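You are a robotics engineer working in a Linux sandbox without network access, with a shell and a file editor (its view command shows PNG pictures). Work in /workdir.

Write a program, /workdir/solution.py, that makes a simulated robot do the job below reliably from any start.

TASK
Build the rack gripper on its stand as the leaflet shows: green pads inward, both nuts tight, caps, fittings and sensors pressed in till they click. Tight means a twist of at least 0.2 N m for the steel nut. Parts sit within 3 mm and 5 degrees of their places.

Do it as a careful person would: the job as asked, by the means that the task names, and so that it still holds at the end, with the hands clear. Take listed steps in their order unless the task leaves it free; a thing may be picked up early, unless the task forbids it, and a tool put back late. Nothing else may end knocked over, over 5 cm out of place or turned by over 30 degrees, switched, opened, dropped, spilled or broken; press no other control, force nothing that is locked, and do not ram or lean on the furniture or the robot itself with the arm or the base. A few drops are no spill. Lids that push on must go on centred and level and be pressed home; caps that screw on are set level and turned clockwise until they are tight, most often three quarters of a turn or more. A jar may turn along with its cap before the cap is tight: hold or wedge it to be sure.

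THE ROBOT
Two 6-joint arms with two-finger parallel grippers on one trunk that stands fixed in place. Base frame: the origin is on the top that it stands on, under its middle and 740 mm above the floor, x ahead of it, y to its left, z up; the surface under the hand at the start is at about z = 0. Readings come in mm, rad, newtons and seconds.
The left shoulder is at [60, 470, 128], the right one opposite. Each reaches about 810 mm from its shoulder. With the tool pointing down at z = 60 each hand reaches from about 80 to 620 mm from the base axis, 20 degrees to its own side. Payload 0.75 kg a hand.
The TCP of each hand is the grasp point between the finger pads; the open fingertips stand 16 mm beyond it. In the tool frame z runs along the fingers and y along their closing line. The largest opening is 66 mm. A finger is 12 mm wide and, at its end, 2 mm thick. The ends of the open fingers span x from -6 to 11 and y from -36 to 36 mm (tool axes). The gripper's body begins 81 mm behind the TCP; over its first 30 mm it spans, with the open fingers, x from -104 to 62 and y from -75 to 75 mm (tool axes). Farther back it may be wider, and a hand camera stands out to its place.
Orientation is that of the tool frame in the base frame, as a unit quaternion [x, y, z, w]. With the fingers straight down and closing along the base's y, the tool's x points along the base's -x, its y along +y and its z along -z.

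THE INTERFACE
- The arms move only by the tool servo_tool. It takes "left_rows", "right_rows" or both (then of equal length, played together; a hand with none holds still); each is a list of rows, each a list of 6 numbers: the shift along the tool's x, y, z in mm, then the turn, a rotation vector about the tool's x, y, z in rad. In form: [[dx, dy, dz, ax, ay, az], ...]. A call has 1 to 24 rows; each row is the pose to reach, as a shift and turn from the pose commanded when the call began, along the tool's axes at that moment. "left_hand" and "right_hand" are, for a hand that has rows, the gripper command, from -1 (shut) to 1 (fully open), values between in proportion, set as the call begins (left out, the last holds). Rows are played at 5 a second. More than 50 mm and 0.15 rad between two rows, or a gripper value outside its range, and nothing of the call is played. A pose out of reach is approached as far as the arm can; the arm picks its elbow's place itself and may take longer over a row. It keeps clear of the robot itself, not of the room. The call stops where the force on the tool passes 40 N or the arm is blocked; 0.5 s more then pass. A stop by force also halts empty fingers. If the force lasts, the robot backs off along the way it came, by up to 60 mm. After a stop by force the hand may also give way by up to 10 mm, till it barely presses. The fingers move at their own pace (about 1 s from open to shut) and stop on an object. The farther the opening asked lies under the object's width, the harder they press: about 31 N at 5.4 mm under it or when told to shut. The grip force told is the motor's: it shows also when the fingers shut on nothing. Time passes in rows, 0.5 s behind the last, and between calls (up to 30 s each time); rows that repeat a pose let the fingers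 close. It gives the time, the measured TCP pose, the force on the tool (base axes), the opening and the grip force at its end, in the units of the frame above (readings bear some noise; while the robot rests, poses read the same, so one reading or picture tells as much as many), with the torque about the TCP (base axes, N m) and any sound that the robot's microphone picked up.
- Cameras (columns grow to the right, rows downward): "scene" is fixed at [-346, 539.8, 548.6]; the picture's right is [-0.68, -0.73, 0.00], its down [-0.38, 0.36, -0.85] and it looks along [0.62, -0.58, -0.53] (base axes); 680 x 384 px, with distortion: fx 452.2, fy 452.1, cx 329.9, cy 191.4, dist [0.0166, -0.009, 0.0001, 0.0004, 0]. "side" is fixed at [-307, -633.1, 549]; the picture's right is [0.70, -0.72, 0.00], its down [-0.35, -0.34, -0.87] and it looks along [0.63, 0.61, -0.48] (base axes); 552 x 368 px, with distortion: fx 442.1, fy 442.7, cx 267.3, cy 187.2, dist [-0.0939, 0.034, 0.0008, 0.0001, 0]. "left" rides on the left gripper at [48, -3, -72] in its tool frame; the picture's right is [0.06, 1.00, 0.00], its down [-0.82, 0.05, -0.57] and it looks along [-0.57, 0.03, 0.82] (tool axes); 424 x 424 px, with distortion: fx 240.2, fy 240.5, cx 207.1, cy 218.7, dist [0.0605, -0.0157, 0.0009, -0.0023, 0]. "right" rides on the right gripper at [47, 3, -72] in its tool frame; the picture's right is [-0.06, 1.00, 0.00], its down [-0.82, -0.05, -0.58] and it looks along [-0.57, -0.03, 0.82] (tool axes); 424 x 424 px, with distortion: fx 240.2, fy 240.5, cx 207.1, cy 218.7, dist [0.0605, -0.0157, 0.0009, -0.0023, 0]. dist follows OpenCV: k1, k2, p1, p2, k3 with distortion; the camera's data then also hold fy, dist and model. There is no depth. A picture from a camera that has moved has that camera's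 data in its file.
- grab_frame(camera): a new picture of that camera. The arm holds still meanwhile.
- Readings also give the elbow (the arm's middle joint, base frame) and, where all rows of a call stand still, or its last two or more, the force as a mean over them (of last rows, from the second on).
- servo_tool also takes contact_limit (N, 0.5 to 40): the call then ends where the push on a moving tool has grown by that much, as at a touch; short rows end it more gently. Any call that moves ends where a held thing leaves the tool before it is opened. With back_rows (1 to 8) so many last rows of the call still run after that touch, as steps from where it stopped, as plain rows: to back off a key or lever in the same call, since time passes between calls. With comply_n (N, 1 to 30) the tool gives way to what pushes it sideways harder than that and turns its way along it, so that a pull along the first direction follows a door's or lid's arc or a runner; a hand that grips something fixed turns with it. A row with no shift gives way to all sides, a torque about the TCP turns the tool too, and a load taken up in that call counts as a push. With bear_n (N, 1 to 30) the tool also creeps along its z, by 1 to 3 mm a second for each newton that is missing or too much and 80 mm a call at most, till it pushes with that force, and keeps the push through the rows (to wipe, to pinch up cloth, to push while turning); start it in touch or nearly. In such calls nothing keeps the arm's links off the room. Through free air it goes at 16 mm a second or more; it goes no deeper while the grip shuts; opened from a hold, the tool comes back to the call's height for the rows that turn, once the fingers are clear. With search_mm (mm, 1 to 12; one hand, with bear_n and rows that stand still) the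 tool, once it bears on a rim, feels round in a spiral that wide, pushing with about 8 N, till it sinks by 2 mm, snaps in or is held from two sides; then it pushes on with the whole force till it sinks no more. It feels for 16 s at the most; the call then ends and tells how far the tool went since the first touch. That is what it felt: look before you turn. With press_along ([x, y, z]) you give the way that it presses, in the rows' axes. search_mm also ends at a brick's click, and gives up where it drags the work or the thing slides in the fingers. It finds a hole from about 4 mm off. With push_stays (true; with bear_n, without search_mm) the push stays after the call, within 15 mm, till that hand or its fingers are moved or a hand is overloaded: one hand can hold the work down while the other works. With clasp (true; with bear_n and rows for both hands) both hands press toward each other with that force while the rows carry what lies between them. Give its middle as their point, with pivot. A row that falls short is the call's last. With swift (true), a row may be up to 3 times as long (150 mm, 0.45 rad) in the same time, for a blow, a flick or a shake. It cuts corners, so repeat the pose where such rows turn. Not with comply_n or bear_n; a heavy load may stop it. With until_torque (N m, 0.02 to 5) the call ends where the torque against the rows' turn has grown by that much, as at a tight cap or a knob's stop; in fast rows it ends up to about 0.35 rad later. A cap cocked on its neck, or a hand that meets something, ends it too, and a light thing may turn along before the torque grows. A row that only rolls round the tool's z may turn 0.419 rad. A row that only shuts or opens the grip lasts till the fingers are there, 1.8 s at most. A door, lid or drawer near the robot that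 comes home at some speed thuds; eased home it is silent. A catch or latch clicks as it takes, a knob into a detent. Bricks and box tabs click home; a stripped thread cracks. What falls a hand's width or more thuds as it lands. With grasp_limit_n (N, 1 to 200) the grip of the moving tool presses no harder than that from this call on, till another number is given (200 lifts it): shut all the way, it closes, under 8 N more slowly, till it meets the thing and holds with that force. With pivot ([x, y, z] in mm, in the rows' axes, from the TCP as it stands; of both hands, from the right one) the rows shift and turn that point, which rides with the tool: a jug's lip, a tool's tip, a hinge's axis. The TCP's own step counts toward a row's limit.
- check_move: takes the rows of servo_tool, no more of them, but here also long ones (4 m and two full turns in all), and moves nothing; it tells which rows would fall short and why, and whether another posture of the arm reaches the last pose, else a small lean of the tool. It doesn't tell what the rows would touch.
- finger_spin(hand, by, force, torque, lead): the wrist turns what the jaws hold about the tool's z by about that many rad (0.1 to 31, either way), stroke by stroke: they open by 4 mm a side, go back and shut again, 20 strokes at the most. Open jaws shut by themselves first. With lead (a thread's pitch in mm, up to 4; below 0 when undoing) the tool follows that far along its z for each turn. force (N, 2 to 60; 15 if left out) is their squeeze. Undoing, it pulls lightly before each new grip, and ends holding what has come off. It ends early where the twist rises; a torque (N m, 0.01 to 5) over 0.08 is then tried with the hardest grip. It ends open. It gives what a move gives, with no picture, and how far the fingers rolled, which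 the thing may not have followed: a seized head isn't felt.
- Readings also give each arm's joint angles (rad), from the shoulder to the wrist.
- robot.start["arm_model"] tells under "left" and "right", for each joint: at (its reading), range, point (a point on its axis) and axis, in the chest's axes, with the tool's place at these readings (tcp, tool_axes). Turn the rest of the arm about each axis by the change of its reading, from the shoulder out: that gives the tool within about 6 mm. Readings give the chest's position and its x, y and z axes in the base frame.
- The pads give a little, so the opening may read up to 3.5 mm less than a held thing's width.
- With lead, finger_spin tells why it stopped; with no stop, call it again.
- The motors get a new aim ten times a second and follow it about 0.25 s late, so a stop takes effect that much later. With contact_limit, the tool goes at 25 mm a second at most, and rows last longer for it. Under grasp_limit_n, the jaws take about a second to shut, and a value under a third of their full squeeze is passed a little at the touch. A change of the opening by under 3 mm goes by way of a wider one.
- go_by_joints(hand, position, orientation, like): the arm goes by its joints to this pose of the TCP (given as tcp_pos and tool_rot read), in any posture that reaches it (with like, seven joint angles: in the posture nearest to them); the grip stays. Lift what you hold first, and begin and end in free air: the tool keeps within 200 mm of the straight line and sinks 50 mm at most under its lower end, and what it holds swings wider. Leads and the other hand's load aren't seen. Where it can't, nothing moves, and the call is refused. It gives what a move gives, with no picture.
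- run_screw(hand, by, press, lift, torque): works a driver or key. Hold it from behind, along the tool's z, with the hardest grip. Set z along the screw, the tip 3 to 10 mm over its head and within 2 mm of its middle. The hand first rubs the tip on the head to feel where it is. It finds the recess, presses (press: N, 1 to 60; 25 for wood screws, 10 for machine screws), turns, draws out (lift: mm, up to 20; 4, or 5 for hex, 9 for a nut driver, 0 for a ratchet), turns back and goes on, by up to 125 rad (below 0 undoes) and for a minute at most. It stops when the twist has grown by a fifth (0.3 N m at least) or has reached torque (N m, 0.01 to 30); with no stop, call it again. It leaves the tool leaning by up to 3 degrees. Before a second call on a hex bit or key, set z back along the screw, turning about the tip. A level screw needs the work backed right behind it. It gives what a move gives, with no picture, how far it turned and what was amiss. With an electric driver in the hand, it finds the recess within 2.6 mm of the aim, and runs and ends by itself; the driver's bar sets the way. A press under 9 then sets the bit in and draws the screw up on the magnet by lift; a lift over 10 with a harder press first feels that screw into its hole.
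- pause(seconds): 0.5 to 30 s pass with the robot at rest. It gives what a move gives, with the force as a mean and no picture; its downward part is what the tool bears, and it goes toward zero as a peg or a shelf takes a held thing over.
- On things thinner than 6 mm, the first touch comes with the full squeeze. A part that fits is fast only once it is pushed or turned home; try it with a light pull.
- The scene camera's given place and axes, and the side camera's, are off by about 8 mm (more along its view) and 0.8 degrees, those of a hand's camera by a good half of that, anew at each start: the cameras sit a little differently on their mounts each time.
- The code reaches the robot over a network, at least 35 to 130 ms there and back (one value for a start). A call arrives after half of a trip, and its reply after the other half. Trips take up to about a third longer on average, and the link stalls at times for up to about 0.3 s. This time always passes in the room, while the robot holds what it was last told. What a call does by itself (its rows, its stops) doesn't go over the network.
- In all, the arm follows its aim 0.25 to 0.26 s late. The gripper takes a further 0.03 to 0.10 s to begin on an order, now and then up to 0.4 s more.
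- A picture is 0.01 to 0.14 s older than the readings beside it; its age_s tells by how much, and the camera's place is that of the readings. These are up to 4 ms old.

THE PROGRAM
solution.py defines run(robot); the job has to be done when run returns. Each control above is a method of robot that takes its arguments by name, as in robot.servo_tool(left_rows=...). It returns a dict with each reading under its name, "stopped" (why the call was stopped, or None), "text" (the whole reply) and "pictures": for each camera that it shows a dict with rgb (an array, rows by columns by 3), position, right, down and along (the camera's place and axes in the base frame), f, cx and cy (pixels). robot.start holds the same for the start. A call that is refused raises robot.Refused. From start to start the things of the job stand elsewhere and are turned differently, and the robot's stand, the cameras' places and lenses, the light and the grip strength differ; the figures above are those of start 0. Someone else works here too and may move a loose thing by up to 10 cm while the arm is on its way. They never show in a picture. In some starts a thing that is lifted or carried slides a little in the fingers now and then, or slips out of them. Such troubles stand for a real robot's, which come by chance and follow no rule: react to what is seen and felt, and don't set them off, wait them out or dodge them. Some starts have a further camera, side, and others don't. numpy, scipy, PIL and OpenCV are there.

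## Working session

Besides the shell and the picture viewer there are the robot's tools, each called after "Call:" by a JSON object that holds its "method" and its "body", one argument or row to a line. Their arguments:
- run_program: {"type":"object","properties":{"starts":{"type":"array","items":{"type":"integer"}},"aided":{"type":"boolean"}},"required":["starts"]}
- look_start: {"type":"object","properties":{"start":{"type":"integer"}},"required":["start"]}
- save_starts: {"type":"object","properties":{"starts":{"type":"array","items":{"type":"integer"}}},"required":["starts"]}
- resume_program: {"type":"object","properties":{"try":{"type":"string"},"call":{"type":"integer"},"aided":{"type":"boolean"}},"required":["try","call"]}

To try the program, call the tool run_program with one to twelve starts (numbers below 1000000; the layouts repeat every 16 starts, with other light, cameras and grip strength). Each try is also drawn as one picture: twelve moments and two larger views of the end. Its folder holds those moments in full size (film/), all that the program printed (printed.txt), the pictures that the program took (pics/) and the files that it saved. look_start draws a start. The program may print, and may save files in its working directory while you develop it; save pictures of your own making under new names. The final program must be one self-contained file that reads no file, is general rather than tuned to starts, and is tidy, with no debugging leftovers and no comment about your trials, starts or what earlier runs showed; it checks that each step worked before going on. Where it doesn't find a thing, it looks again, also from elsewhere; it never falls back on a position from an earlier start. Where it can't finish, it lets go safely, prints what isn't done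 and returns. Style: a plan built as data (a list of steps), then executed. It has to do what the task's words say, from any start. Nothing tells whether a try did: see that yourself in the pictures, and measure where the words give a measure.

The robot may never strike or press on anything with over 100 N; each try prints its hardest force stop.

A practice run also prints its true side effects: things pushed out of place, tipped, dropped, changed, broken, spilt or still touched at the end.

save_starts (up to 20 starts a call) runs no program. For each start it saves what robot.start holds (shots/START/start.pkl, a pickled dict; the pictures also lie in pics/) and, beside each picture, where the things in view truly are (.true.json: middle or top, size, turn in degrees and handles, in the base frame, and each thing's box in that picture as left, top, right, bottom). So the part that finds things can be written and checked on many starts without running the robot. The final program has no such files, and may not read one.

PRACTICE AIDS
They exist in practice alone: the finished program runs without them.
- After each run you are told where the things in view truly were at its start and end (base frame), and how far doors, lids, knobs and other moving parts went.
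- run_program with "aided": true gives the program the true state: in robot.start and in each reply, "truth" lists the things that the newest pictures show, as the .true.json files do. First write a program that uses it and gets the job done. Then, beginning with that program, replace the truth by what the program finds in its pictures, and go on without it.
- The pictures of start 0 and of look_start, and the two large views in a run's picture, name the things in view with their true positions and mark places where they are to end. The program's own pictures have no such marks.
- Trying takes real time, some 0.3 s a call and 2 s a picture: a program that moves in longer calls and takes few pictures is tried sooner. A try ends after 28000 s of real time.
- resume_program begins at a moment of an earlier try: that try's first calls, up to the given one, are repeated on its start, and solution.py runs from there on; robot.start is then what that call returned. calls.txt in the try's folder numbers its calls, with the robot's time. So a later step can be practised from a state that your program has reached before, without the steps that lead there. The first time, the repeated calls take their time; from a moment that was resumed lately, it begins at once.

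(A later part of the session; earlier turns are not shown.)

View /workdir/v/a.png

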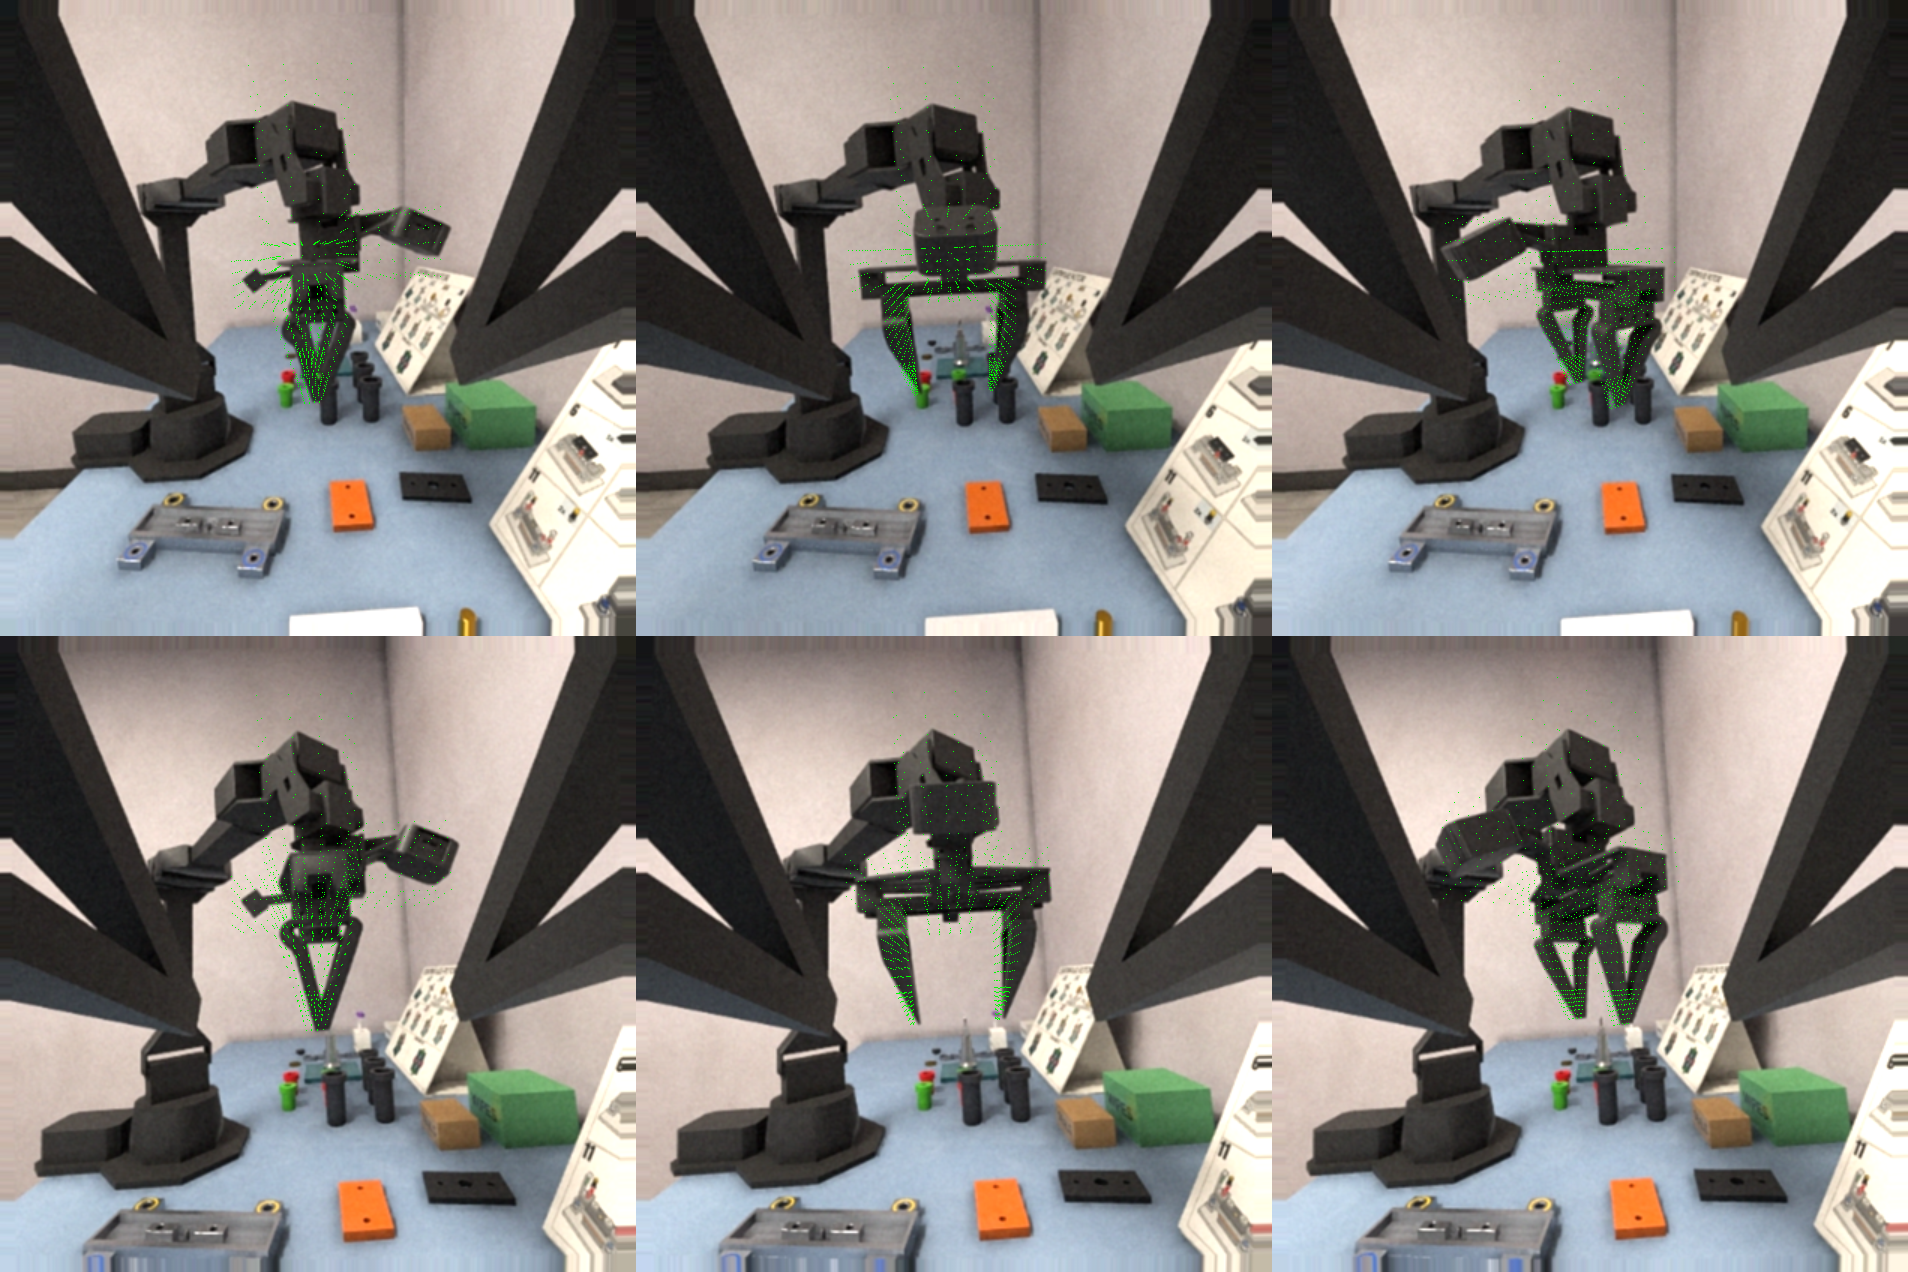

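```bash
cd /workdir/dev; wc -l *.py; cat mk.sh; cat core.py shape.py view.py
```

```text
  139 arm.py
   95 bench.py
   18 c1.py
   36 c2.py
   15 cal0.py
  139 calib.py
   77 core.py
   41 dbg.py
   32 env.py
   12 f1.py
   54 f2.py
   29 i1.py
    9 i2.py
   23 i3.py
   13 i4.py
    7 i5.py
    8 i6.py
   14 i7.py
   45 id2.py
   88 ident.py
   13 k1.py
   16 k2.py
   14 k3.py
   13 k4.py
   16 l1.py
   14 o1.py
   17 o2.py
   35 parts.py
   55 room.py
   98 shape.py
   11 t1.py
   25 t2.py
  163 view.py
   30 x1.py
   38 x2.py
   16 x3.py
   37 x4.py
   46 xlib.py
   49 xlib2.py
 1600 total
#!/bin/sh
cd /workdir/dev; out=/workdir/solution.py; : > $out
for f in "$@"; do cat $f.py >> $out; done; python3 -m py_compile $out && wc -l $out
import numpy as np
import cv2
from scipy.spatial.transform import Rotation


# ---------------------------------------------------------------- geometry

def turn(vector):
    return cv2.Rodrigues(np.asarray(vector, float))[0]


def turn_vector(rotation):
    return Rotation.from_matrix(rotation).as_rotvec()


def about(axis, degrees):
    return turn(np.eye(3)["xyz".index(axis)] * np.radians(degrees))


def pose(position=(0, 0, 0), rotation=None):
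    result = np.eye(4)
    result[:3, 3] = position
    if rotation is not None:
        result[:3, :3] = rotation
    return result


def upright(x, y, z=0.0, yaw=0.0):
    return pose((x, y, z), about("z", yaw))


def inverse(frame):
    return pose(-frame[:3, :3].T @ frame[:3, 3], frame[:3, :3].T)


def carry(frame, points):
    return np.asarray(points, float) @ frame[:3, :3].T + frame[:3, 3]


def nudge(frame, step):
    """The frame shifted by step[:3] and turned by step[3:], both along its own axes."""
    return frame @ pose(step[:3], turn(step[3:]))


def difference(frame, other):
    """The step that nudges frame onto other."""
    relative = inverse(frame) @ other
    return np.r_[relative[:3, 3], turn_vector(relative[:3, :3])]


def yaw_of(frame):
    return np.degrees(np.arctan2(frame[1, 0] - frame[0, 1], frame[0, 0] + frame[1, 1]))


def tilt_of(frame):
    return np.degrees(np.arccos(np.clip(frame[2, 2], -1, 1)))


def wrap(degrees, period=360.0):
    return (degrees + period / 2) % period - period / 2


def norm(vector):
    return float(np.linalg.norm(vector))


def adjoint(frame):
    """Turns a nudge along the frame's axes into the same motion as shift at the origin and turn."""
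    rotation, result = frame[:3, :3], np.zeros((6, 6))
    result[:3, :3] = result[3:, 3:] = rotation
    result[:3, 3:] = np.cross(frame[:3, 3], rotation.T).T
    return result


def camera_frame(picture):
    left, _, right = np.linalg.svd(np.array([picture["right"], picture["down"], picture["along"]], float).T)
    return pose(picture["position"], left @ right)


# ---------------------------------------------------------------- shapes

def box(x0, x1, y0, y1, z0, z1):
    return ("box", x0, x1, y0, y1, z0, z1)


def slab(length, width, z0, z1, x=0.0, y=0.0):
    return box(x - length / 2, x + length / 2, y - width / 2, y + width / 2, z0, z1)


def rod(diameter, z0, z1, x=0.0, y=0.0):
    return ("rod", x, y, diameter / 2, z0, z1)


class Shape:
    """A body made of boxes and upright rods, with the edges that it shows to a camera."""

    def __init__(self, solids, marks=(), step=2.5, like=None):
        self.boxes = np.array([s[1:] for s in solids if s[0] == "box"], float).reshape(-1, 6)
        self.rods = np.array([s[1:] for s in solids if s[0] == "rod"], float).reshape(-1, 5)
        self.counts = []
        self.like, self.step = like, step
        points, tangents, across = [], [], []
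        for outline, is_mark in [(s, False) for s in solids] + [(m, True) for m in marks]:
            for p, t, a in self._edges(outline, is_mark):
                points.append(p)
                tangents.append(t)
                across.append(a * (not is_mark))
        points, tangents, across = map(np.concatenate, (points, tangents, across))
        other = np.cross(tangents, across)
        filled = sum(self.holds(points + 0.1 * (i * across + j * other)).astype(int) for i in (-1, 1) for j in (-1, 1))
        self.keep = (filled % 2 == 1) | ~across.any(1) if like is None else like.keep
        self.points, self.tangents = points[self.keep], tangents[self.keep]
        flanks = [np.c_[np.tile(r[:3], (len(t), 1)), r[3] + t * (r[4] - r[3])]
                  for r in self.rods for t in [self._spread(r[4] - r[3], 0.6)]]
        self.flanks = np.concatenate(flanks) if flanks else np.zeros((0, 4))
        self.low, self.high = points.min(0), points.max(0)

    def _spread(self, length, share=1.0):
        count = max(1, round(length / (self.step * share))) if self.like is None else self.like.counts[len(self.counts)]
        self.counts.append(count)
        return (np.arange(count) + 0.5) / count

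    def _edges(self, outline, top_only):
        if outline[0] == "rod":
            _, x, y, radius, z0, z1 = outline
            for z in (z1,) if top_only else (z0, z1):
                angle = 2 * np.pi * self._spread(max(2 * np.pi * radius, 12 * self.step * 0.6), 0.6)
                out = np.c_[np.cos(angle), np.sin(angle), 0 * angle]
                yield [x, y, z] + radius * out, np.cross([0, 0, 1.0], out), out
            return
        limits = np.reshape(outline[1:], (3, 2)).astype(float)
        for axis in (0, 1) if top_only else (0, 1, 2):
            first, second = [k for k in range(3) if k != axis]
            for i in (0, 1):
                for j in (1,) if top_only else (0, 1):
                    t = self._spread(limits[axis, 1] - limits[axis, 0])
                    p = np.zeros((len(t), 3))
                    p[:, axis] = limits[axis, 0] + t * (limits[axis, 1] - limits[axis, 0])
                    p[:, first], p[:, second] = limits[first, i], limits[second, j]
                    yield p, np.tile(np.eye(3)[axis], (len(t), 1)), np.tile(np.eye(3)[first], (len(t), 1))

    def gap(self, points):
        """Distance of points from the body, zero inside it."""
        p = points[:, None]
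        outside = np.maximum(np.maximum(self.boxes[:, 0::2] - p, p - self.boxes[:, 1::2]), 0)
        radial = np.linalg.norm(p[..., :2] - self.rods[:, :2], axis=2) - self.rods[:, 2]
        axial = np.maximum(self.rods[:, 3] - p[..., 2], p[..., 2] - self.rods[:, 4])
        return np.c_[np.linalg.norm(outside, axis=2), np.hypot(np.maximum(radial, 0), np.maximum(axial, 0))].min(1)

    def holds(self, points):
        return self.gap(points) == 0

    def hides(self, points, eye, grow=-0.2):
        """Which points lie behind the body, grown by some mm, as seen from the eye."""
        start, way = points[:, None], (eye - points)[:, None] + 1e-9
        a, b = (self.boxes[:, 0::2] - grow - start) / way, (self.boxes[:, 1::2] + grow - start) / way
        hidden = (np.maximum(np.minimum(a, b).max(2), 0) < np.minimum(np.maximum(a, b).min(2), 1)).any(1)
        offset = start[..., :2] - self.rods[:, :2]
        square = (way[..., :2] ** 2).sum(2)
        middle = -(offset * way[..., :2]).sum(2) / square
        half = np.sqrt(np.maximum(middle ** 2 - ((offset ** 2).sum(2) - (self.rods[:, 2] + grow) ** 2) / square, 0))
        a, b = (self.rods[:, 3] - grow - start[..., 2]) / way[..., 2], (self.rods[:, 4] + grow - start[..., 2]) / way[..., 2]
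        enter = np.maximum(np.maximum(middle - half, np.minimum(a, b)), 0)
        leave = np.minimum(np.minimum(middle + half, np.maximum(a, b)), 1)
        return hidden | (enter < leave).any(1)

    def outline(self, eye):
        """All edge points and their tangents, the flanks of the rods as seen from the eye included."""
        toward = eye[:2] - self.flanks[:, :2]
        angle = np.arctan2(toward[:, 1], toward[:, 0])
        side = np.arccos(np.minimum(self.flanks[:, 2] / (np.linalg.norm(toward, axis=1) + 1e-9), 1))
        flanks = [np.c_[self.flanks[:, :2] + self.flanks[:, 2:3] * np.c_[np.cos(a), np.sin(a)], self.flanks[:, 3]]
                  for a in (angle - side, angle + side)]
        return (np.concatenate([self.points] + flanks),
                np.concatenate([self.tangents, np.tile([0, 0, 1.0], (2 * len(self.flanks), 1))]))


# ---------------------------------------------------------------- pictures

def spread(shift, degrees):
    """The information matrix of a pose known within these shifts (mm) and turns (degrees) along its own axes."""
    return np.diag(1 / np.r_[np.broadcast_to(shift, 3), np.radians(np.broadcast_to(degrees, 3))] ** 2)


class Match:
    """Where a body lies in a camera's frame, how exactly the picture tells that, and how well its edges agree."""

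    def __init__(self, frame, information, pull, score, count):
        self.frame, self.information, self.pull, self.score, self.count = frame, information, pull, score, count


class View:
    """An undistorted picture at twice its resolution, in which bodies are matched by their edges."""

    BINS = 12

    def __init__(self, picture):
        height, width = picture["rgb"].shape[:2]
        self.focus = np.array([picture["f"], picture.get("fy", picture["f"])], float)
        self.centre = np.array([picture["cx"], picture["cy"]], float)
        lens = np.array([[self.focus[0], 0, self.centre[0]], [0, self.focus[1], self.centre[1]], [0, 0, 1]])
        u, v = cv2.initUndistortRectifyMap(lens, np.array(picture.get("dist", np.zeros(5)), float), None,
                                           np.diag([2, 2, 1.0]) @ lens, (2 * width, 2 * height), cv2.CV_32FC1)
        fine = cv2.remap(picture["rgb"].astype(np.float32), u, v, cv2.INTER_CUBIC, borderMode=cv2.BORDER_REPLICATE)
        self.inside = ((u > 1) & (v > 1) & (u < width - 2) & (v < height - 2))[::2, ::2]
        self.free = self.inside.copy()
        fine = cv2.GaussianBlur(fine, (0, 0), 1.1)
        self.rgb = np.ascontiguousarray(fine[::2, ::2])
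        du, dv = cv2.Sobel(fine, -1, 1, 0, scale=0.25), cv2.Sobel(fine, -1, 0, 1, scale=0.25)
        total = np.ones((1, 3), np.float32)
        self.tensor = cv2.merge([cv2.transform(a * b, total) for a, b in ((du, du), (du, dv), (dv, dv))])
        self.noise = float(np.sqrt(np.median(self.tensor[::7, ::7, 0] + self.tensor[::7, ::7, 2]))) + 0.3
        self._responses = None

    def pixels(self, points):
        return points[..., :2] / np.maximum(points[..., 2:], 1) * self.focus + self.centre

    def rays(self, pixels):
        flat = (np.asarray(pixels, float) - self.centre) / self.focus
        return np.concatenate([flat, np.ones(flat.shape[:-1] + (1,))], -1)

    def shows(self, pixels):
        u, v = np.round(pixels).astype(int).T
        height, width = self.free.shape
        return (u >= 0) & (v >= 0) & (u < width) & (v < height) & self.free[v.clip(0, height - 1), u.clip(0, width - 1)]

    def strength(self, tensor, normals):
        """How clearly the picture has an edge across these normals, from 0 to 1, and its slope."""
        across = np.maximum(tensor[..., 0] * normals[..., 0] ** 2 + tensor[..., 2] * normals[..., 1] ** 2
                            + 2 * tensor[..., 1] * normals[..., 0] * normals[..., 1], 0)
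        aligned = across / (tensor[..., 0] + tensor[..., 2] + 1e-3)
        return across / (across + (2.5 * self.noise + 1) ** 2) * aligned ** 4, np.sqrt(across)

    def edges(self, shape, frame, screens=()):
        """The edge points of a body that the camera sees, with their pixels and normals."""
        eye = inverse(frame)[:3, 3]
        points, tangents = shape.outline(eye)
        seen = carry(frame, points)
        pixels = self.pixels(seen)
        along = self.pixels(seen + 0.1 * tangents @ frame[:3, :3].T) - pixels
        length = np.linalg.norm(along, axis=1)
        keep = np.flatnonzero(self.shows(pixels) & (seen[:, 2] > 20) & (length * seen[:, 2] > 0.03 * self.focus[0]))
        keep = keep[~shape.hides(points[keep], eye)]
        for screen, place, grow in screens:
            back = inverse(place)
            keep = keep[~screen.hides(carry(back, seen[keep]), back[:3, 3], grow)]
        return points[keep], pixels[keep], along[keep, ::-1] * [-1, 1] / length[keep, None]

    def candidates(self, pixels, normals, reach, count):
        """The offsets and strengths of the clearest edges along each normal."""
        steps = np.arange(-reach - 0.5, reach + 0.51, 0.5)
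        lines = pixels[:, None] + steps[:, None] * normals[:, None]
        at = (2 * lines).astype(np.float32)
        strength, slope = self.strength(cv2.remap(self.tensor, at[..., 0], at[..., 1], cv2.INTER_LINEAR), normals[:, None])
        before, here, after = slope[:, :-2], slope[:, 1:-1], slope[:, 2:]
        peak = (here >= before) & (here > after) & self.shows(lines[:, 1:-1].reshape(-1, 2)).reshape(here.shape)
        offsets = steps[1:-1] + 0.25 * (before - after) / np.minimum(before - 2 * here + after, -1e-6) * peak
        strength = strength[:, 1:-1] * peak
        best = np.argsort(-strength, axis=1)[:, :count]
        return np.take_along_axis(offsets, best, 1), np.take_along_axis(strength, best, 1)

    def slopes(self, frame, points, normals):
        """How far each edge point moves along its normal for each of the six nudges of the frame."""
        seen = carry(frame, points)
        pull = normals * self.focus / seen[:, 2:]
        pull = np.c_[pull, -(pull * seen[:, :2]).sum(1) / seen[:, 2]] @ frame[:3, :3]
        return np.c_[pull, np.cross(points, pull)]

    def responses(self):
        if self._responses is None:
            tensor = cv2.GaussianBlur(self.tensor, (0, 0), 1.0)[::2, ::2]
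            angles = np.pi * np.arange(self.BINS) / self.BINS
            self._responses = np.array([
                cv2.GaussianBlur(self.strength(tensor, np.array([np.cos(a), np.sin(a)], np.float32))[0] * self.free, (0, 0), 1.0)
                for a in angles], np.float32)
        return self._responses

    def slide(self, shape, frame, reach, screens=()):
        """Slides a body's outline over the picture; gives the best score and the frame that has it."""
        _, pixels, normals = self.edges(shape, frame, screens)
        if len(pixels) < 12:
            return 0.0, frame
        pick = np.linspace(0, len(pixels) - 1, min(len(pixels), 160)).astype(int)
        bins = np.round(np.arctan2(normals[pick, 1], normals[pick, 0]) * self.BINS / np.pi).astype(int) % self.BINS
        responses = self.responses()
        height, width = responses.shape[1:]
        total = np.zeros((2 * reach + 1, 2 * reach + 1), np.float32)
        for k, (u, v) in zip(bins, np.round(pixels[pick]).astype(int)):
            u0, v0, u1, v1 = max(u - reach, 0), max(v - reach, 0), min(u + reach + 1, width), min(v + reach + 1, height)
            total[v0 - v + reach:v1 - v + reach, u0 - u + reach:u1 - u + reach] += responses[k, v0:v1, u0:u1]
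        v, u = np.unravel_index(total.argmax(), total.shape)
        old, new = self.rays([pixels.mean(0), pixels.mean(0) + (u - reach, v - reach)])
        return float(total[v, u]) / len(pick), pose(rotation=turn(np.cross(old / norm(old), new / norm(new)))) @ frame

    def match(self, shape, guess, prior, screens=(), start=None, reaches=(8, 3, 2), tries=48):
        """Fits a body to the picture near a guess of its frame, of which prior is the information matrix."""
        frame = guess if start is None else start
        random = np.random.default_rng(0)
        for round_, reach in enumerate(reaches):
            points, pixels, normals = self.edges(shape, frame, screens)
            if len(points) < 12:
                return Match(guess, np.zeros((6, 6)), np.zeros(6), 0.0, 0)
            offsets, strengths = self.candidates(pixels, normals, reach, 5 if reach > 3 else 2)
            slopes = self.slopes(frame, points, normals)
            share = 1 / np.sqrt(1 + (len(points) / 60) ** 2)
            back = difference(frame, guess)
            steps = np.zeros((1, 6))
            if round_ == 0 and tries > 1:
                within = np.linalg.inv(prior + slopes.T @ slopes / len(points) / (0.45 * reach) ** 2)
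                steps = np.r_[steps, random.standard_normal((tries - 1, 6)) @ np.linalg.cholesky(within).T]
            squares = (slopes[:, :, None] * slopes[:, None]).reshape(-1, 36)
            for blur in np.geomspace(max(0.3 * reach, 0.5), 0.5, 7 if round_ == 0 else 4):
                misses = offsets - (steps @ slopes.T)[..., None]
                near = strengths * np.exp(-0.5 * (misses / blur) ** 2)
                weights = near / (near.sum(2, keepdims=True) + 0.2) * share / blur ** 2
                information = (weights.sum(2) @ squares).reshape(-1, 6, 6)
                steps = np.linalg.solve(information + prior, ((weights * offsets).sum(2) @ slopes + prior @ back)[..., None])[..., 0]
            scores = (strengths * np.exp(-0.5 * ((offsets - (steps @ slopes.T)[..., None]) / 0.7) ** 2)).max(2).mean(1)
            best = np.argmax(scores * len(points) * share - 0.25 * (((steps - back) @ prior) * (steps - back)).sum(1))
            frame = nudge(frame, steps[best])
        return Match(frame, information[best], prior @ (steps[best] - back), float(scores[best]), len(points))

    def locate(self, shape, guess, covariance, screens=(), coarse=None):
        """Fits a body whose frame is known within this covariance, from as many first guesses as that calls for."""
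        points, pixels, normals = self.edges(shape, guess, screens)
        prior = np.linalg.inv(covariance)
        if len(points) < 12:
            return self.match(shape, guess, prior, screens)
        slopes = self.slopes(guess, points, normals)
        doubt = lambda rows: np.sqrt((rows @ covariance * rows).sum(1).mean())
        if doubt(slopes) < 3:
            return self.match(shape, guess, prior, screens, reaches=(int(np.clip(3 * doubt(slopes) + 1, 4, 9)), 3, 2))
        unshifted = doubt(slopes - normals @ np.linalg.lstsq(normals, slopes, rcond=None)[0])
        steps = np.random.default_rng(0).standard_normal((int(np.clip(4 * unshifted ** 2, 1, 60)), 6)) @ np.linalg.cholesky(covariance).T
        steps[0] = 0
        reach = int(np.clip(4.5 * doubt(slopes), 8, 60))
        starts = sorted((self.slide(coarse or shape, nudge(guess, step), reach, screens) for step in steps), key=lambda s: -s[0])
        return max((self.match(shape, guess, prior, screens, start, (8, 4, 2, 2)) for _, start in starts[:3]), key=lambda m: m.score)
```

```bash
cd /workdir/dev; cat parts.py arm.py calib.py
```

```text
# ---------------------------------------------------------------- the parts

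BOTH = (-1, 1)


class Kind:
    """A kind of part: its shape, how often it repeats in a full turn (0 if round), and where it is gripped."""

    def __init__(self, name, solids, marks, repeats, pinch, width, step=2.0):
        self.name, self.repeats, self.pinch, self.width = name, repeats, np.array(pinch, float), width
        self.shape, self.coarse = Shape(solids, marks, step), Shape(solids, marks, 2.5 * step)


STAND = Shape([slab(200, 120, 0, 10), slab(80, 46, 10, 30)] + [rod(6, 30, 75, 28 * k) for k in BOTH], step=4)
PLATE = Kind("wrist plate", [slab(84, 50, 0, 10)], [rod(7.2, 0, 10, 28 * k) for k in BOTH], 2, (0, 0, 6.5), 50, 2.5)
COVER = Kind("cover", [slab(92, 52, 0, 8)], [rod(7.3, 0, 8, 28 * k) for k in BOTH] + [rod(16, 0, 8)], 2, (0, 0, 6.5), 52, 2.5)
HOUSING = Kind("housing",
               [slab(180, 52, 0, 6), rod(5, 6, 15)]
               + [s for k in BOTH for s in (box(-90, 90, *sorted((19.1 * k, 26 * k)), 6, 18), slab(4, 38.2, 6, 18, 88 * k),
                                            slab(28.5, 12, 6, 18, 25.75 * k))]
               + [slab(28, 29, 0, 12.5, 70 * i, 40.5 * j) for i in BOTH for j in BOTH],
               [rod(7.4, 0, 18, 28 * k) for k in BOTH]
               + [rod(d, 0, 12.5, 70 * i, 42 * j) for i in BOTH for j in BOTH for d in (23, 18.3, 11 if j > 0 else 8)],
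               1, (0, 0, 11), 52, 3.0)
JAW = Kind("jaw", [box(26.5, 58.5, -18.5, 18.5, 0, 21.5), box(-58.5, 26.5, 8.5, 18.5, 0, 9.5),
                   slab(10, 10, 21.5, 30.5, 36.5), rod(6, 30.5, 39.5, 36.5)], [], 1, (33, 0, 18.5), 37)
FINGER = Kind("finger", [box(-20.5, 20.5, -12, 12, 0, 10), box(14, 20.5, -12, 12, 10, 75.5), box(3.5, 20.5, -12, 12, 75.5, 79),
                         box(9.7, 14, -11.4, 11.4, 45.7, 75.5)], [slab(10.6, 10.6, 0, 10, -8.5)], 1, (-7, 0, 6.5), 24)
PINION = Kind("pinion", [rod(13.6, 0, 10.5), rod(13, 10.5, 21)], [], 0, (0, 0, 16.5), 13, 1.5)
NUT = Kind("nut", [rod(14, 0, 3), rod(27, 3, 16)], [rod(6.7, 0, 16)], 0, (0, 0, 8.5), 27)
CAP = Kind("cap", [rod(16, 0, 14.5)], [rod(13, 0, 16)], 0, (0, 0, 9), 16, 1.5)
FITTING = Kind("fitting", [rod(6, 0, 8.3), rod(17, 8.3, 20.7), rod(15, 20.7, 28)], [rod(6, 0, 28)], 0, (0, 0, 16), 17, 1.5)
SENSOR = Kind("sensor", [rod(9.5, 0, 10.5), rod(17, 10.5, 14.5), rod(12.2, 14.5, 40)], [rod(12.2, 0, 33.6)], 0, (0, 0, 25), 12.2, 1.5)


# ---------------------------------------------------------------- arms

DOWN = np.diag([-1.0, 1.0, -1.0])
JOINT_LOW = np.array([-2.9, -1.7, 0.2, -2.8, 0.3, -2.95])
JOINT_HIGH = np.array([2.9, 1.17, 2.95, 2.8, 2.12, 2.95])
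FRICTION_LAG = np.array([3.0, 13.0, 6.5, 5.0, 4.5, 5.0]) * 1e-3
FULL_OPENING = 66.0
HAND_LENGTH = 199.8


class Trouble(Exception):
    """A step did not work."""


def tool_down(yaw=0.0, lean=0.0):
    """The tool's rotation with its camera looking toward yaw and its fingers leaning that way."""
    return about("z", yaw) @ about("y", -lean) @ DOWN


class Arm:
    """One arm: its joints as read and as commanded, and the corrections that give its true pose."""

    def __init__(self, robot, side):
        self.robot, self.side = robot, side
        self.shoulder = np.array([60.0, 470.0 if side == "left" else -470.0, 128.0])
        self.base, self.offsets = pose(self.shoulder), np.zeros(6)
        self.read(robot.start)
        self.aim = self.joints.copy()
        self.given_mount = inverse(self.read_pose(self.joints)) @ camera_frame(robot.start["pictures"][side])
        self.mount = self.given_mount.copy()
        self.load, self.parked = None, False

    @staticmethod
    def links(q):
        """The frames of the upper arm, the forearm, the wrist and the tool, from the shoulder."""
        upper = pose(rotation=turn([0, 0, q[0]]) @ turn([0, q[1], 0]))
        fore = upper @ pose((60, 0, 300), turn([0, q[2], 0]))
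        wrist = fore @ pose((0, 0, 300), turn([0, 0, q[3]]) @ turn([0, q[4], 0]))
        return upper, fore, wrist, wrist @ pose((0, 0, HAND_LENGTH), turn([0, 0, q[5]]))

    @staticmethod
    def joints_for(frame):
        """The joint angles for a tool frame given from the shoulder; the arm is straight if it is too far."""
        wrist = frame[:3, 3] - HAND_LENGTH * frame[:3, 2]
        far, upper = norm(wrist), np.hypot(60, 300)
        azimuth, slope = np.arctan2(wrist[1], wrist[0]), np.arctan2(np.hypot(*wrist[:2]), wrist[2])
        raised = slope - np.arccos(np.clip((upper ** 2 + far ** 2 - 300 ** 2) / (2 * upper * far), -1, 1)) - np.arctan2(60, 300)
        fore = slope + np.arccos(np.clip((300 ** 2 + far ** 2 - upper ** 2) / (600 * far), -1, 1))
        rest = (turn([0, 0, azimuth]) @ turn([0, fore, 0])).T @ frame[:3, :3]
        return np.array([azimuth, raised, fore - raised, np.arctan2(rest[1, 2], rest[0, 2]),
                         np.arccos(np.clip(rest[2, 2], -1, 1)), np.arctan2(rest[2, 1], -rest[2, 0])])

    def read_pose(self, q):
        return pose(self.shoulder) @ self.links(q)[3]

    def read_joints(self, frame):
        return self.joints_for(pose(-self.shoulder) @ frame)

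    def tool(self, q=None):
        return self.base @ self.links((self.joints if q is None else q) + self.offsets)[3]

    def solve(self, frame):
        return self.joints_for(inverse(self.base) @ frame) - self.offsets

    def reaches(self, frame, least_bend=0.42):
        q = self.solve(frame)
        return bool((q > JOINT_LOW).all() and (q < JOINT_HIGH).all() and q[2] + self.offsets[2] > least_bend)

    def drawn_in(self, frame):
        """The frame moved toward the shoulder as far as the arm needs to reach it."""
        wrist = frame[:3, 3] - HAND_LENGTH * frame[:3, 2] - self.shoulder
        spare = np.sqrt(max(585 ** 2 - wrist[2] ** 2, 100 ** 2)) / norm(wrist[:2])
        return pose(np.r_[wrist[:2] * min(spare - 1, 0), 0]) @ frame

    def twists(self, q):
        """How each joint moves the tool, as columns of shift at the origin and turn."""
        upper, fore, wrist, tool = (self.base @ link for link in self.links(q + self.offsets))
        axes = np.array([self.base[:3, 2], upper[:3, 1], fore[:3, 1], fore[:3, 2], wrist[:3, 1], tool[:3, 2]])
        points = np.array([link[:3, 3] for link in (upper, upper, fore, fore, wrist, tool)])
        return np.c_[np.cross(points, axes), axes].T

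    def read(self, reply):
        value = lambda name: reply[f"{self.side}_{name}"]
        self.joints = self.read_joints(pose(value("tcp_pos"), Rotation.from_quat(value("tool_rot")).as_matrix()))
        self.force, self.torque = np.array(value("ft_force")), np.array(value("ft_torque"))
        self.opening, self.reply = value("grip_width"), reply

    def play(self, rows, opening=None, **options):
        """Plays rows of joint angles; tells whether all of them were reached."""
        if opening is not None:
            options[self.side + "_hand"] = float(np.clip(2 * opening / FULL_OPENING - 1, -1, 1))
        for first in range(0, len(rows), 24):
            part, origin = rows[first:first + 24], self.read_pose(self.aim)
            options[self.side + "_rows"] = [difference(origin, self.read_pose(q)).tolist() for q in part]
            self.read(self.robot.servo_tool(**options))
            self.aim = np.array(part[-1])
            if self.reply["stopped"] or "out of reach" in self.reply["text"]:
                self.aim = self.joints.copy()
                return False
        return True

    def rows(self, corners, stride=46.0):
        """Rows from the commanded joints through these ones, as long as the arm allows."""
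        path = [self.aim]
        for corner in corners:
            path += list(np.linspace(path[-1], corner, 9)[1:])
        frames = [self.read_pose(q) for q in path]
        steps = np.array([difference(a, b) for a, b in zip(frames, frames[1:])])
        lengths = np.maximum(np.linalg.norm(steps[:, :3], axis=1) / stride, np.linalg.norm(steps[:, 3:], axis=1) / 0.14)
        along = np.r_[0, np.cumsum(lengths + 1e-9)]
        marks = np.linspace(0, along[-1], int(np.ceil(along[-1])) + 1)[1:]
        return list(np.array([np.interp(marks, along, column) for column in np.array(path).T]).T)

    def leading(self, goal, least=0.002):
        """The command that brings the joints to the goal against their friction."""
        way = goal - self.joints
        return np.where(np.abs(way) > least, goal + np.sign(way) * FRICTION_LAG, self.aim)

    def grip(self, opening, **options):
        self.play([self.aim], opening, **options)

    def picture(self):
        """A new picture from the hand, and the joint angles at which it was taken."""
        picture = self.robot.grab_frame(camera=self.side)["pictures"][self.side]
        self.joints = self.read_joints(camera_frame(picture) @ inverse(self.given_mount))
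        return picture

    def settle(self, goal, point=(0, 0, 16), within=(0.8, 1.5, 0.6), tries=6, **options):
        """Steps toward a tool frame until a point of the tool is within so many mm across and in height, and degrees."""
        for attempt in range(tries + 1):
            tool = self.tool()
            miss = carry(goal, point) - carry(tool, point)
            misses = norm(miss[:2]), abs(miss[2]), np.degrees(norm(turn_vector(goal[:3, :3] @ tool[:3, :3].T)))
            if attempt == tries or (np.array(misses) < within).all():
                return misses
            if not self.play(self.rows([self.leading(self.solve(goal))], 20), **options):
                return misses


# ---------------------------------------------------------------- calibration

FINGER_CORNERS = np.array([[8.7, 0, 15.8], [-0.75, -0.1, 15.7], [8.7, 2.5, 15.8], [-0.75, 2.5, 15.7], [-17.3, 7.3, -55.3],
                           [-23.7, 6.6, -51.5], [22.9, 18.3, -39.8], [20.4, 5.6, -39.5], [28.1, 5, -48.7], [21.5, 6.2, -60.5]])
FINGER_EDGES = (([11.24, 0.03, 16.13], [-1.69, -0.12, 15.81], 0.25, 0.85, 6),
                ([1.05, -0.7, 22.5], [-17.92, 4.56, -29.82], 0.15, 0.95, 22),
                ([-0.78, 2.68, -9.8], [-19.04, 7.77, -60.17], 0.1, 0.9, 12),
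                ([9.84, 4.56, 9.7], [17.76, 22.11, -30.18], 0.05, 0.7, 14))
ARM_DOUBT = np.r_[np.radians([3, 2, 2, 3.5, 3.5, 3.5]), [4] * 3, np.radians([0.6] * 3), [4] * 3, np.radians([0.6] * 3)]
JOINT_NOISE = np.array([0.8, 0.8, 0.8, 1.2, 1.2, 1.2]) * 1e-3
ON_TABLE = spread((300, 300, 0.2), (0.05, 0.05, 90))


def both_fingers(points, opening):
    return [(points + (0, opening / 2, 0)) * (1, side, 1) for side in BOTH]


class Fingers:
    """The edges of the gripper's fingers, which tell where the camera sits on the hand."""

    def __init__(self, opening):
        points = np.concatenate([np.add(a, np.outer(np.linspace(t0, t1, n), np.subtract(b, a))) for a, b, t0, t1, n in FINGER_EDGES])
        tangents = np.concatenate([[np.subtract(b, a) / norm(np.subtract(b, a))] * n for a, b, _, _, n in FINGER_EDGES])
        self.points, self.tangents = np.concatenate(both_fingers(points, opening)), np.concatenate(both_fingers(tangents, 0))

    def outline(self, eye):
        return self.points, self.tangents

    def hides(self, points, eye):
        return np.zeros(len(points), bool)


class Shot(View):
    """A picture from a hand, with the fingers masked out."""

    def __init__(self, arm, picture):
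        super().__init__(picture)
        self.arm, self.joints, self.opening = arm, arm.joints.copy(), arm.opening
        self.mask_fingers()

    def mask_fingers(self):
        hidden = np.zeros(self.free.shape, np.uint8)
        for corners in both_fingers(FINGER_CORNERS, self.opening):
            cv2.fillConvexPoly(hidden, cv2.convexHull(self.pixels(carry(inverse(self.arm.mount), corners)).round().astype(np.int32)), 1)
        self.free = self.inside & (cv2.dilate(hidden, np.ones((7, 7), np.uint8)) == 0)
        self._responses = None

    @property
    def camera(self):
        return self.arm.tool(self.joints) @ self.arm.mount


class Landmark:
    """A body at rest, whose frame is estimated together with the errors of the arms."""

    def __init__(self, frame, prior=ON_TABLE):
        self.frame, self.guess, self.prior = frame, frame, prior


class Calibration:
    """Least squares over all sightings, for the joint offsets, bases and camera mounts of the arms and for the landmarks."""

    def __init__(self, arms):
        self.arms, self.landmarks, self.sightings, self.mount_sightings = list(arms), [], [], []
        self.settled = 0
        self.covariance = np.diag(np.tile(ARM_DOUBT, len(self.arms)) ** 2)

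    def columns(self, owner):
        if owner in self.arms:
            return 18 * self.arms.index(owner) + np.arange(18)
        return 18 * len(self.arms) + 6 * self.landmarks.index(owner) + np.arange(6)

    @staticmethod
    def slopes(arm, joints, frame):
        """The frame of a body in the camera, and how it changes with the arm's errors and with the body's own frame."""
        camera = arm.tool(joints) @ arm.mount
        moves = np.c_[arm.twists(joints), adjoint(arm.base), adjoint(camera)]
        return inverse(camera) @ frame, np.c_[-adjoint(inverse(frame)) @ moves, np.eye(6)]

    def expect(self, shot, landmark):
        """The frame in which a picture should show a landmark, and the covariance of that."""
        seen, slopes = self.slopes(shot.arm, shot.joints, landmark.frame)
        noise = slopes[:, :6] * JOINT_NOISE ** 2 @ slopes[:, :6].T
        if landmark in self.landmarks:
            columns = np.r_[self.columns(shot.arm), self.columns(landmark)]
            return seen, slopes @ self.covariance[np.ix_(columns, columns)] @ slopes.T + noise
        columns = self.columns(shot.arm)
        return seen, slopes[:, :18] @ self.covariance[np.ix_(columns, columns)] @ slopes[:, :18].T + noise + np.linalg.inv(landmark.prior)

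    def add(self, shot, landmark, match):
        if landmark not in self.landmarks:
            self.landmarks.append(landmark)
        joints = self.slopes(shot.arm, shot.joints, landmark.frame)[1][:, :6]
        noise = joints * JOINT_NOISE ** 2 @ joints.T + np.linalg.inv(spread(0.2, 0.05))
        blur = np.linalg.inv(np.eye(6) + match.information @ noise)
        self.sightings.append((shot.arm, shot.joints, landmark, match.frame, blur @ match.information, blur @ match.pull))

    def add_fingers(self, shot):
        arm, shape = shot.arm, Fingers(shot.opening)
        shot.free, shot._responses = shot.inside, None
        guess = inverse(arm.mount)
        starts = [guess] + [pose(6 * side * way) @ guess for way in np.eye(3) for side in BOTH]
        match = max((shot.match(shape, guess, spread(4, 0.8), (), start, (14, 7, 3, 2), 60) for start in starts), key=lambda m: m.score)
        if match.score > 0.62:
            self.mount_sightings.append((arm, match))
            self.solve()
        shot.mask_fingers()
        return match.score

    def solve(self, rounds=1):
        size = 18 * len(self.arms) + 6 * len(self.landmarks)
        for _ in range(rounds):
            information, gradient = np.zeros((size, size)), np.zeros(size)

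            def include(columns, slopes, weights, miss, pull=0.0):
                information[np.ix_(columns, columns)] += slopes.T @ weights @ slopes
                gradient[columns] += slopes.T @ (pull - weights @ miss)

            for arm in self.arms:
                miss = np.r_[arm.offsets, difference(pose(arm.shoulder), arm.base), difference(arm.given_mount, arm.mount)]
                include(self.columns(arm), np.eye(18), np.diag(ARM_DOUBT ** -2.0), miss)
            for landmark in self.landmarks:
                include(self.columns(landmark), np.eye(6), landmark.prior, difference(landmark.guess, landmark.frame))
            for arm, match in self.mount_sightings:
                include(self.columns(arm)[12:], -adjoint(arm.mount), match.information, difference(match.frame, inverse(arm.mount)), match.pull)
            for number, (arm, joints, landmark, frame, weights, pull) in enumerate(self.sightings):
                seen, slopes = self.slopes(arm, joints, landmark.frame)
                miss = difference(frame, seen)
                trust = 1 / (1 + miss @ weights @ miss / 25) if number < self.settled else 1.0
                include(np.r_[self.columns(arm), self.columns(landmark)], slopes, trust * weights, miss, trust * pull)
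            self.covariance, self.settled = np.linalg.inv(information), len(self.sightings)
            step = self.covariance @ gradient
            for arm in self.arms:
                own = step[self.columns(arm)]
                arm.offsets, arm.base, arm.mount = arm.offsets + own[:6], nudge(arm.base, own[6:12]), nudge(arm.mount, own[12:])
            for landmark in self.landmarks:
                landmark.frame = nudge(landmark.frame, step[self.columns(landmark)])
```

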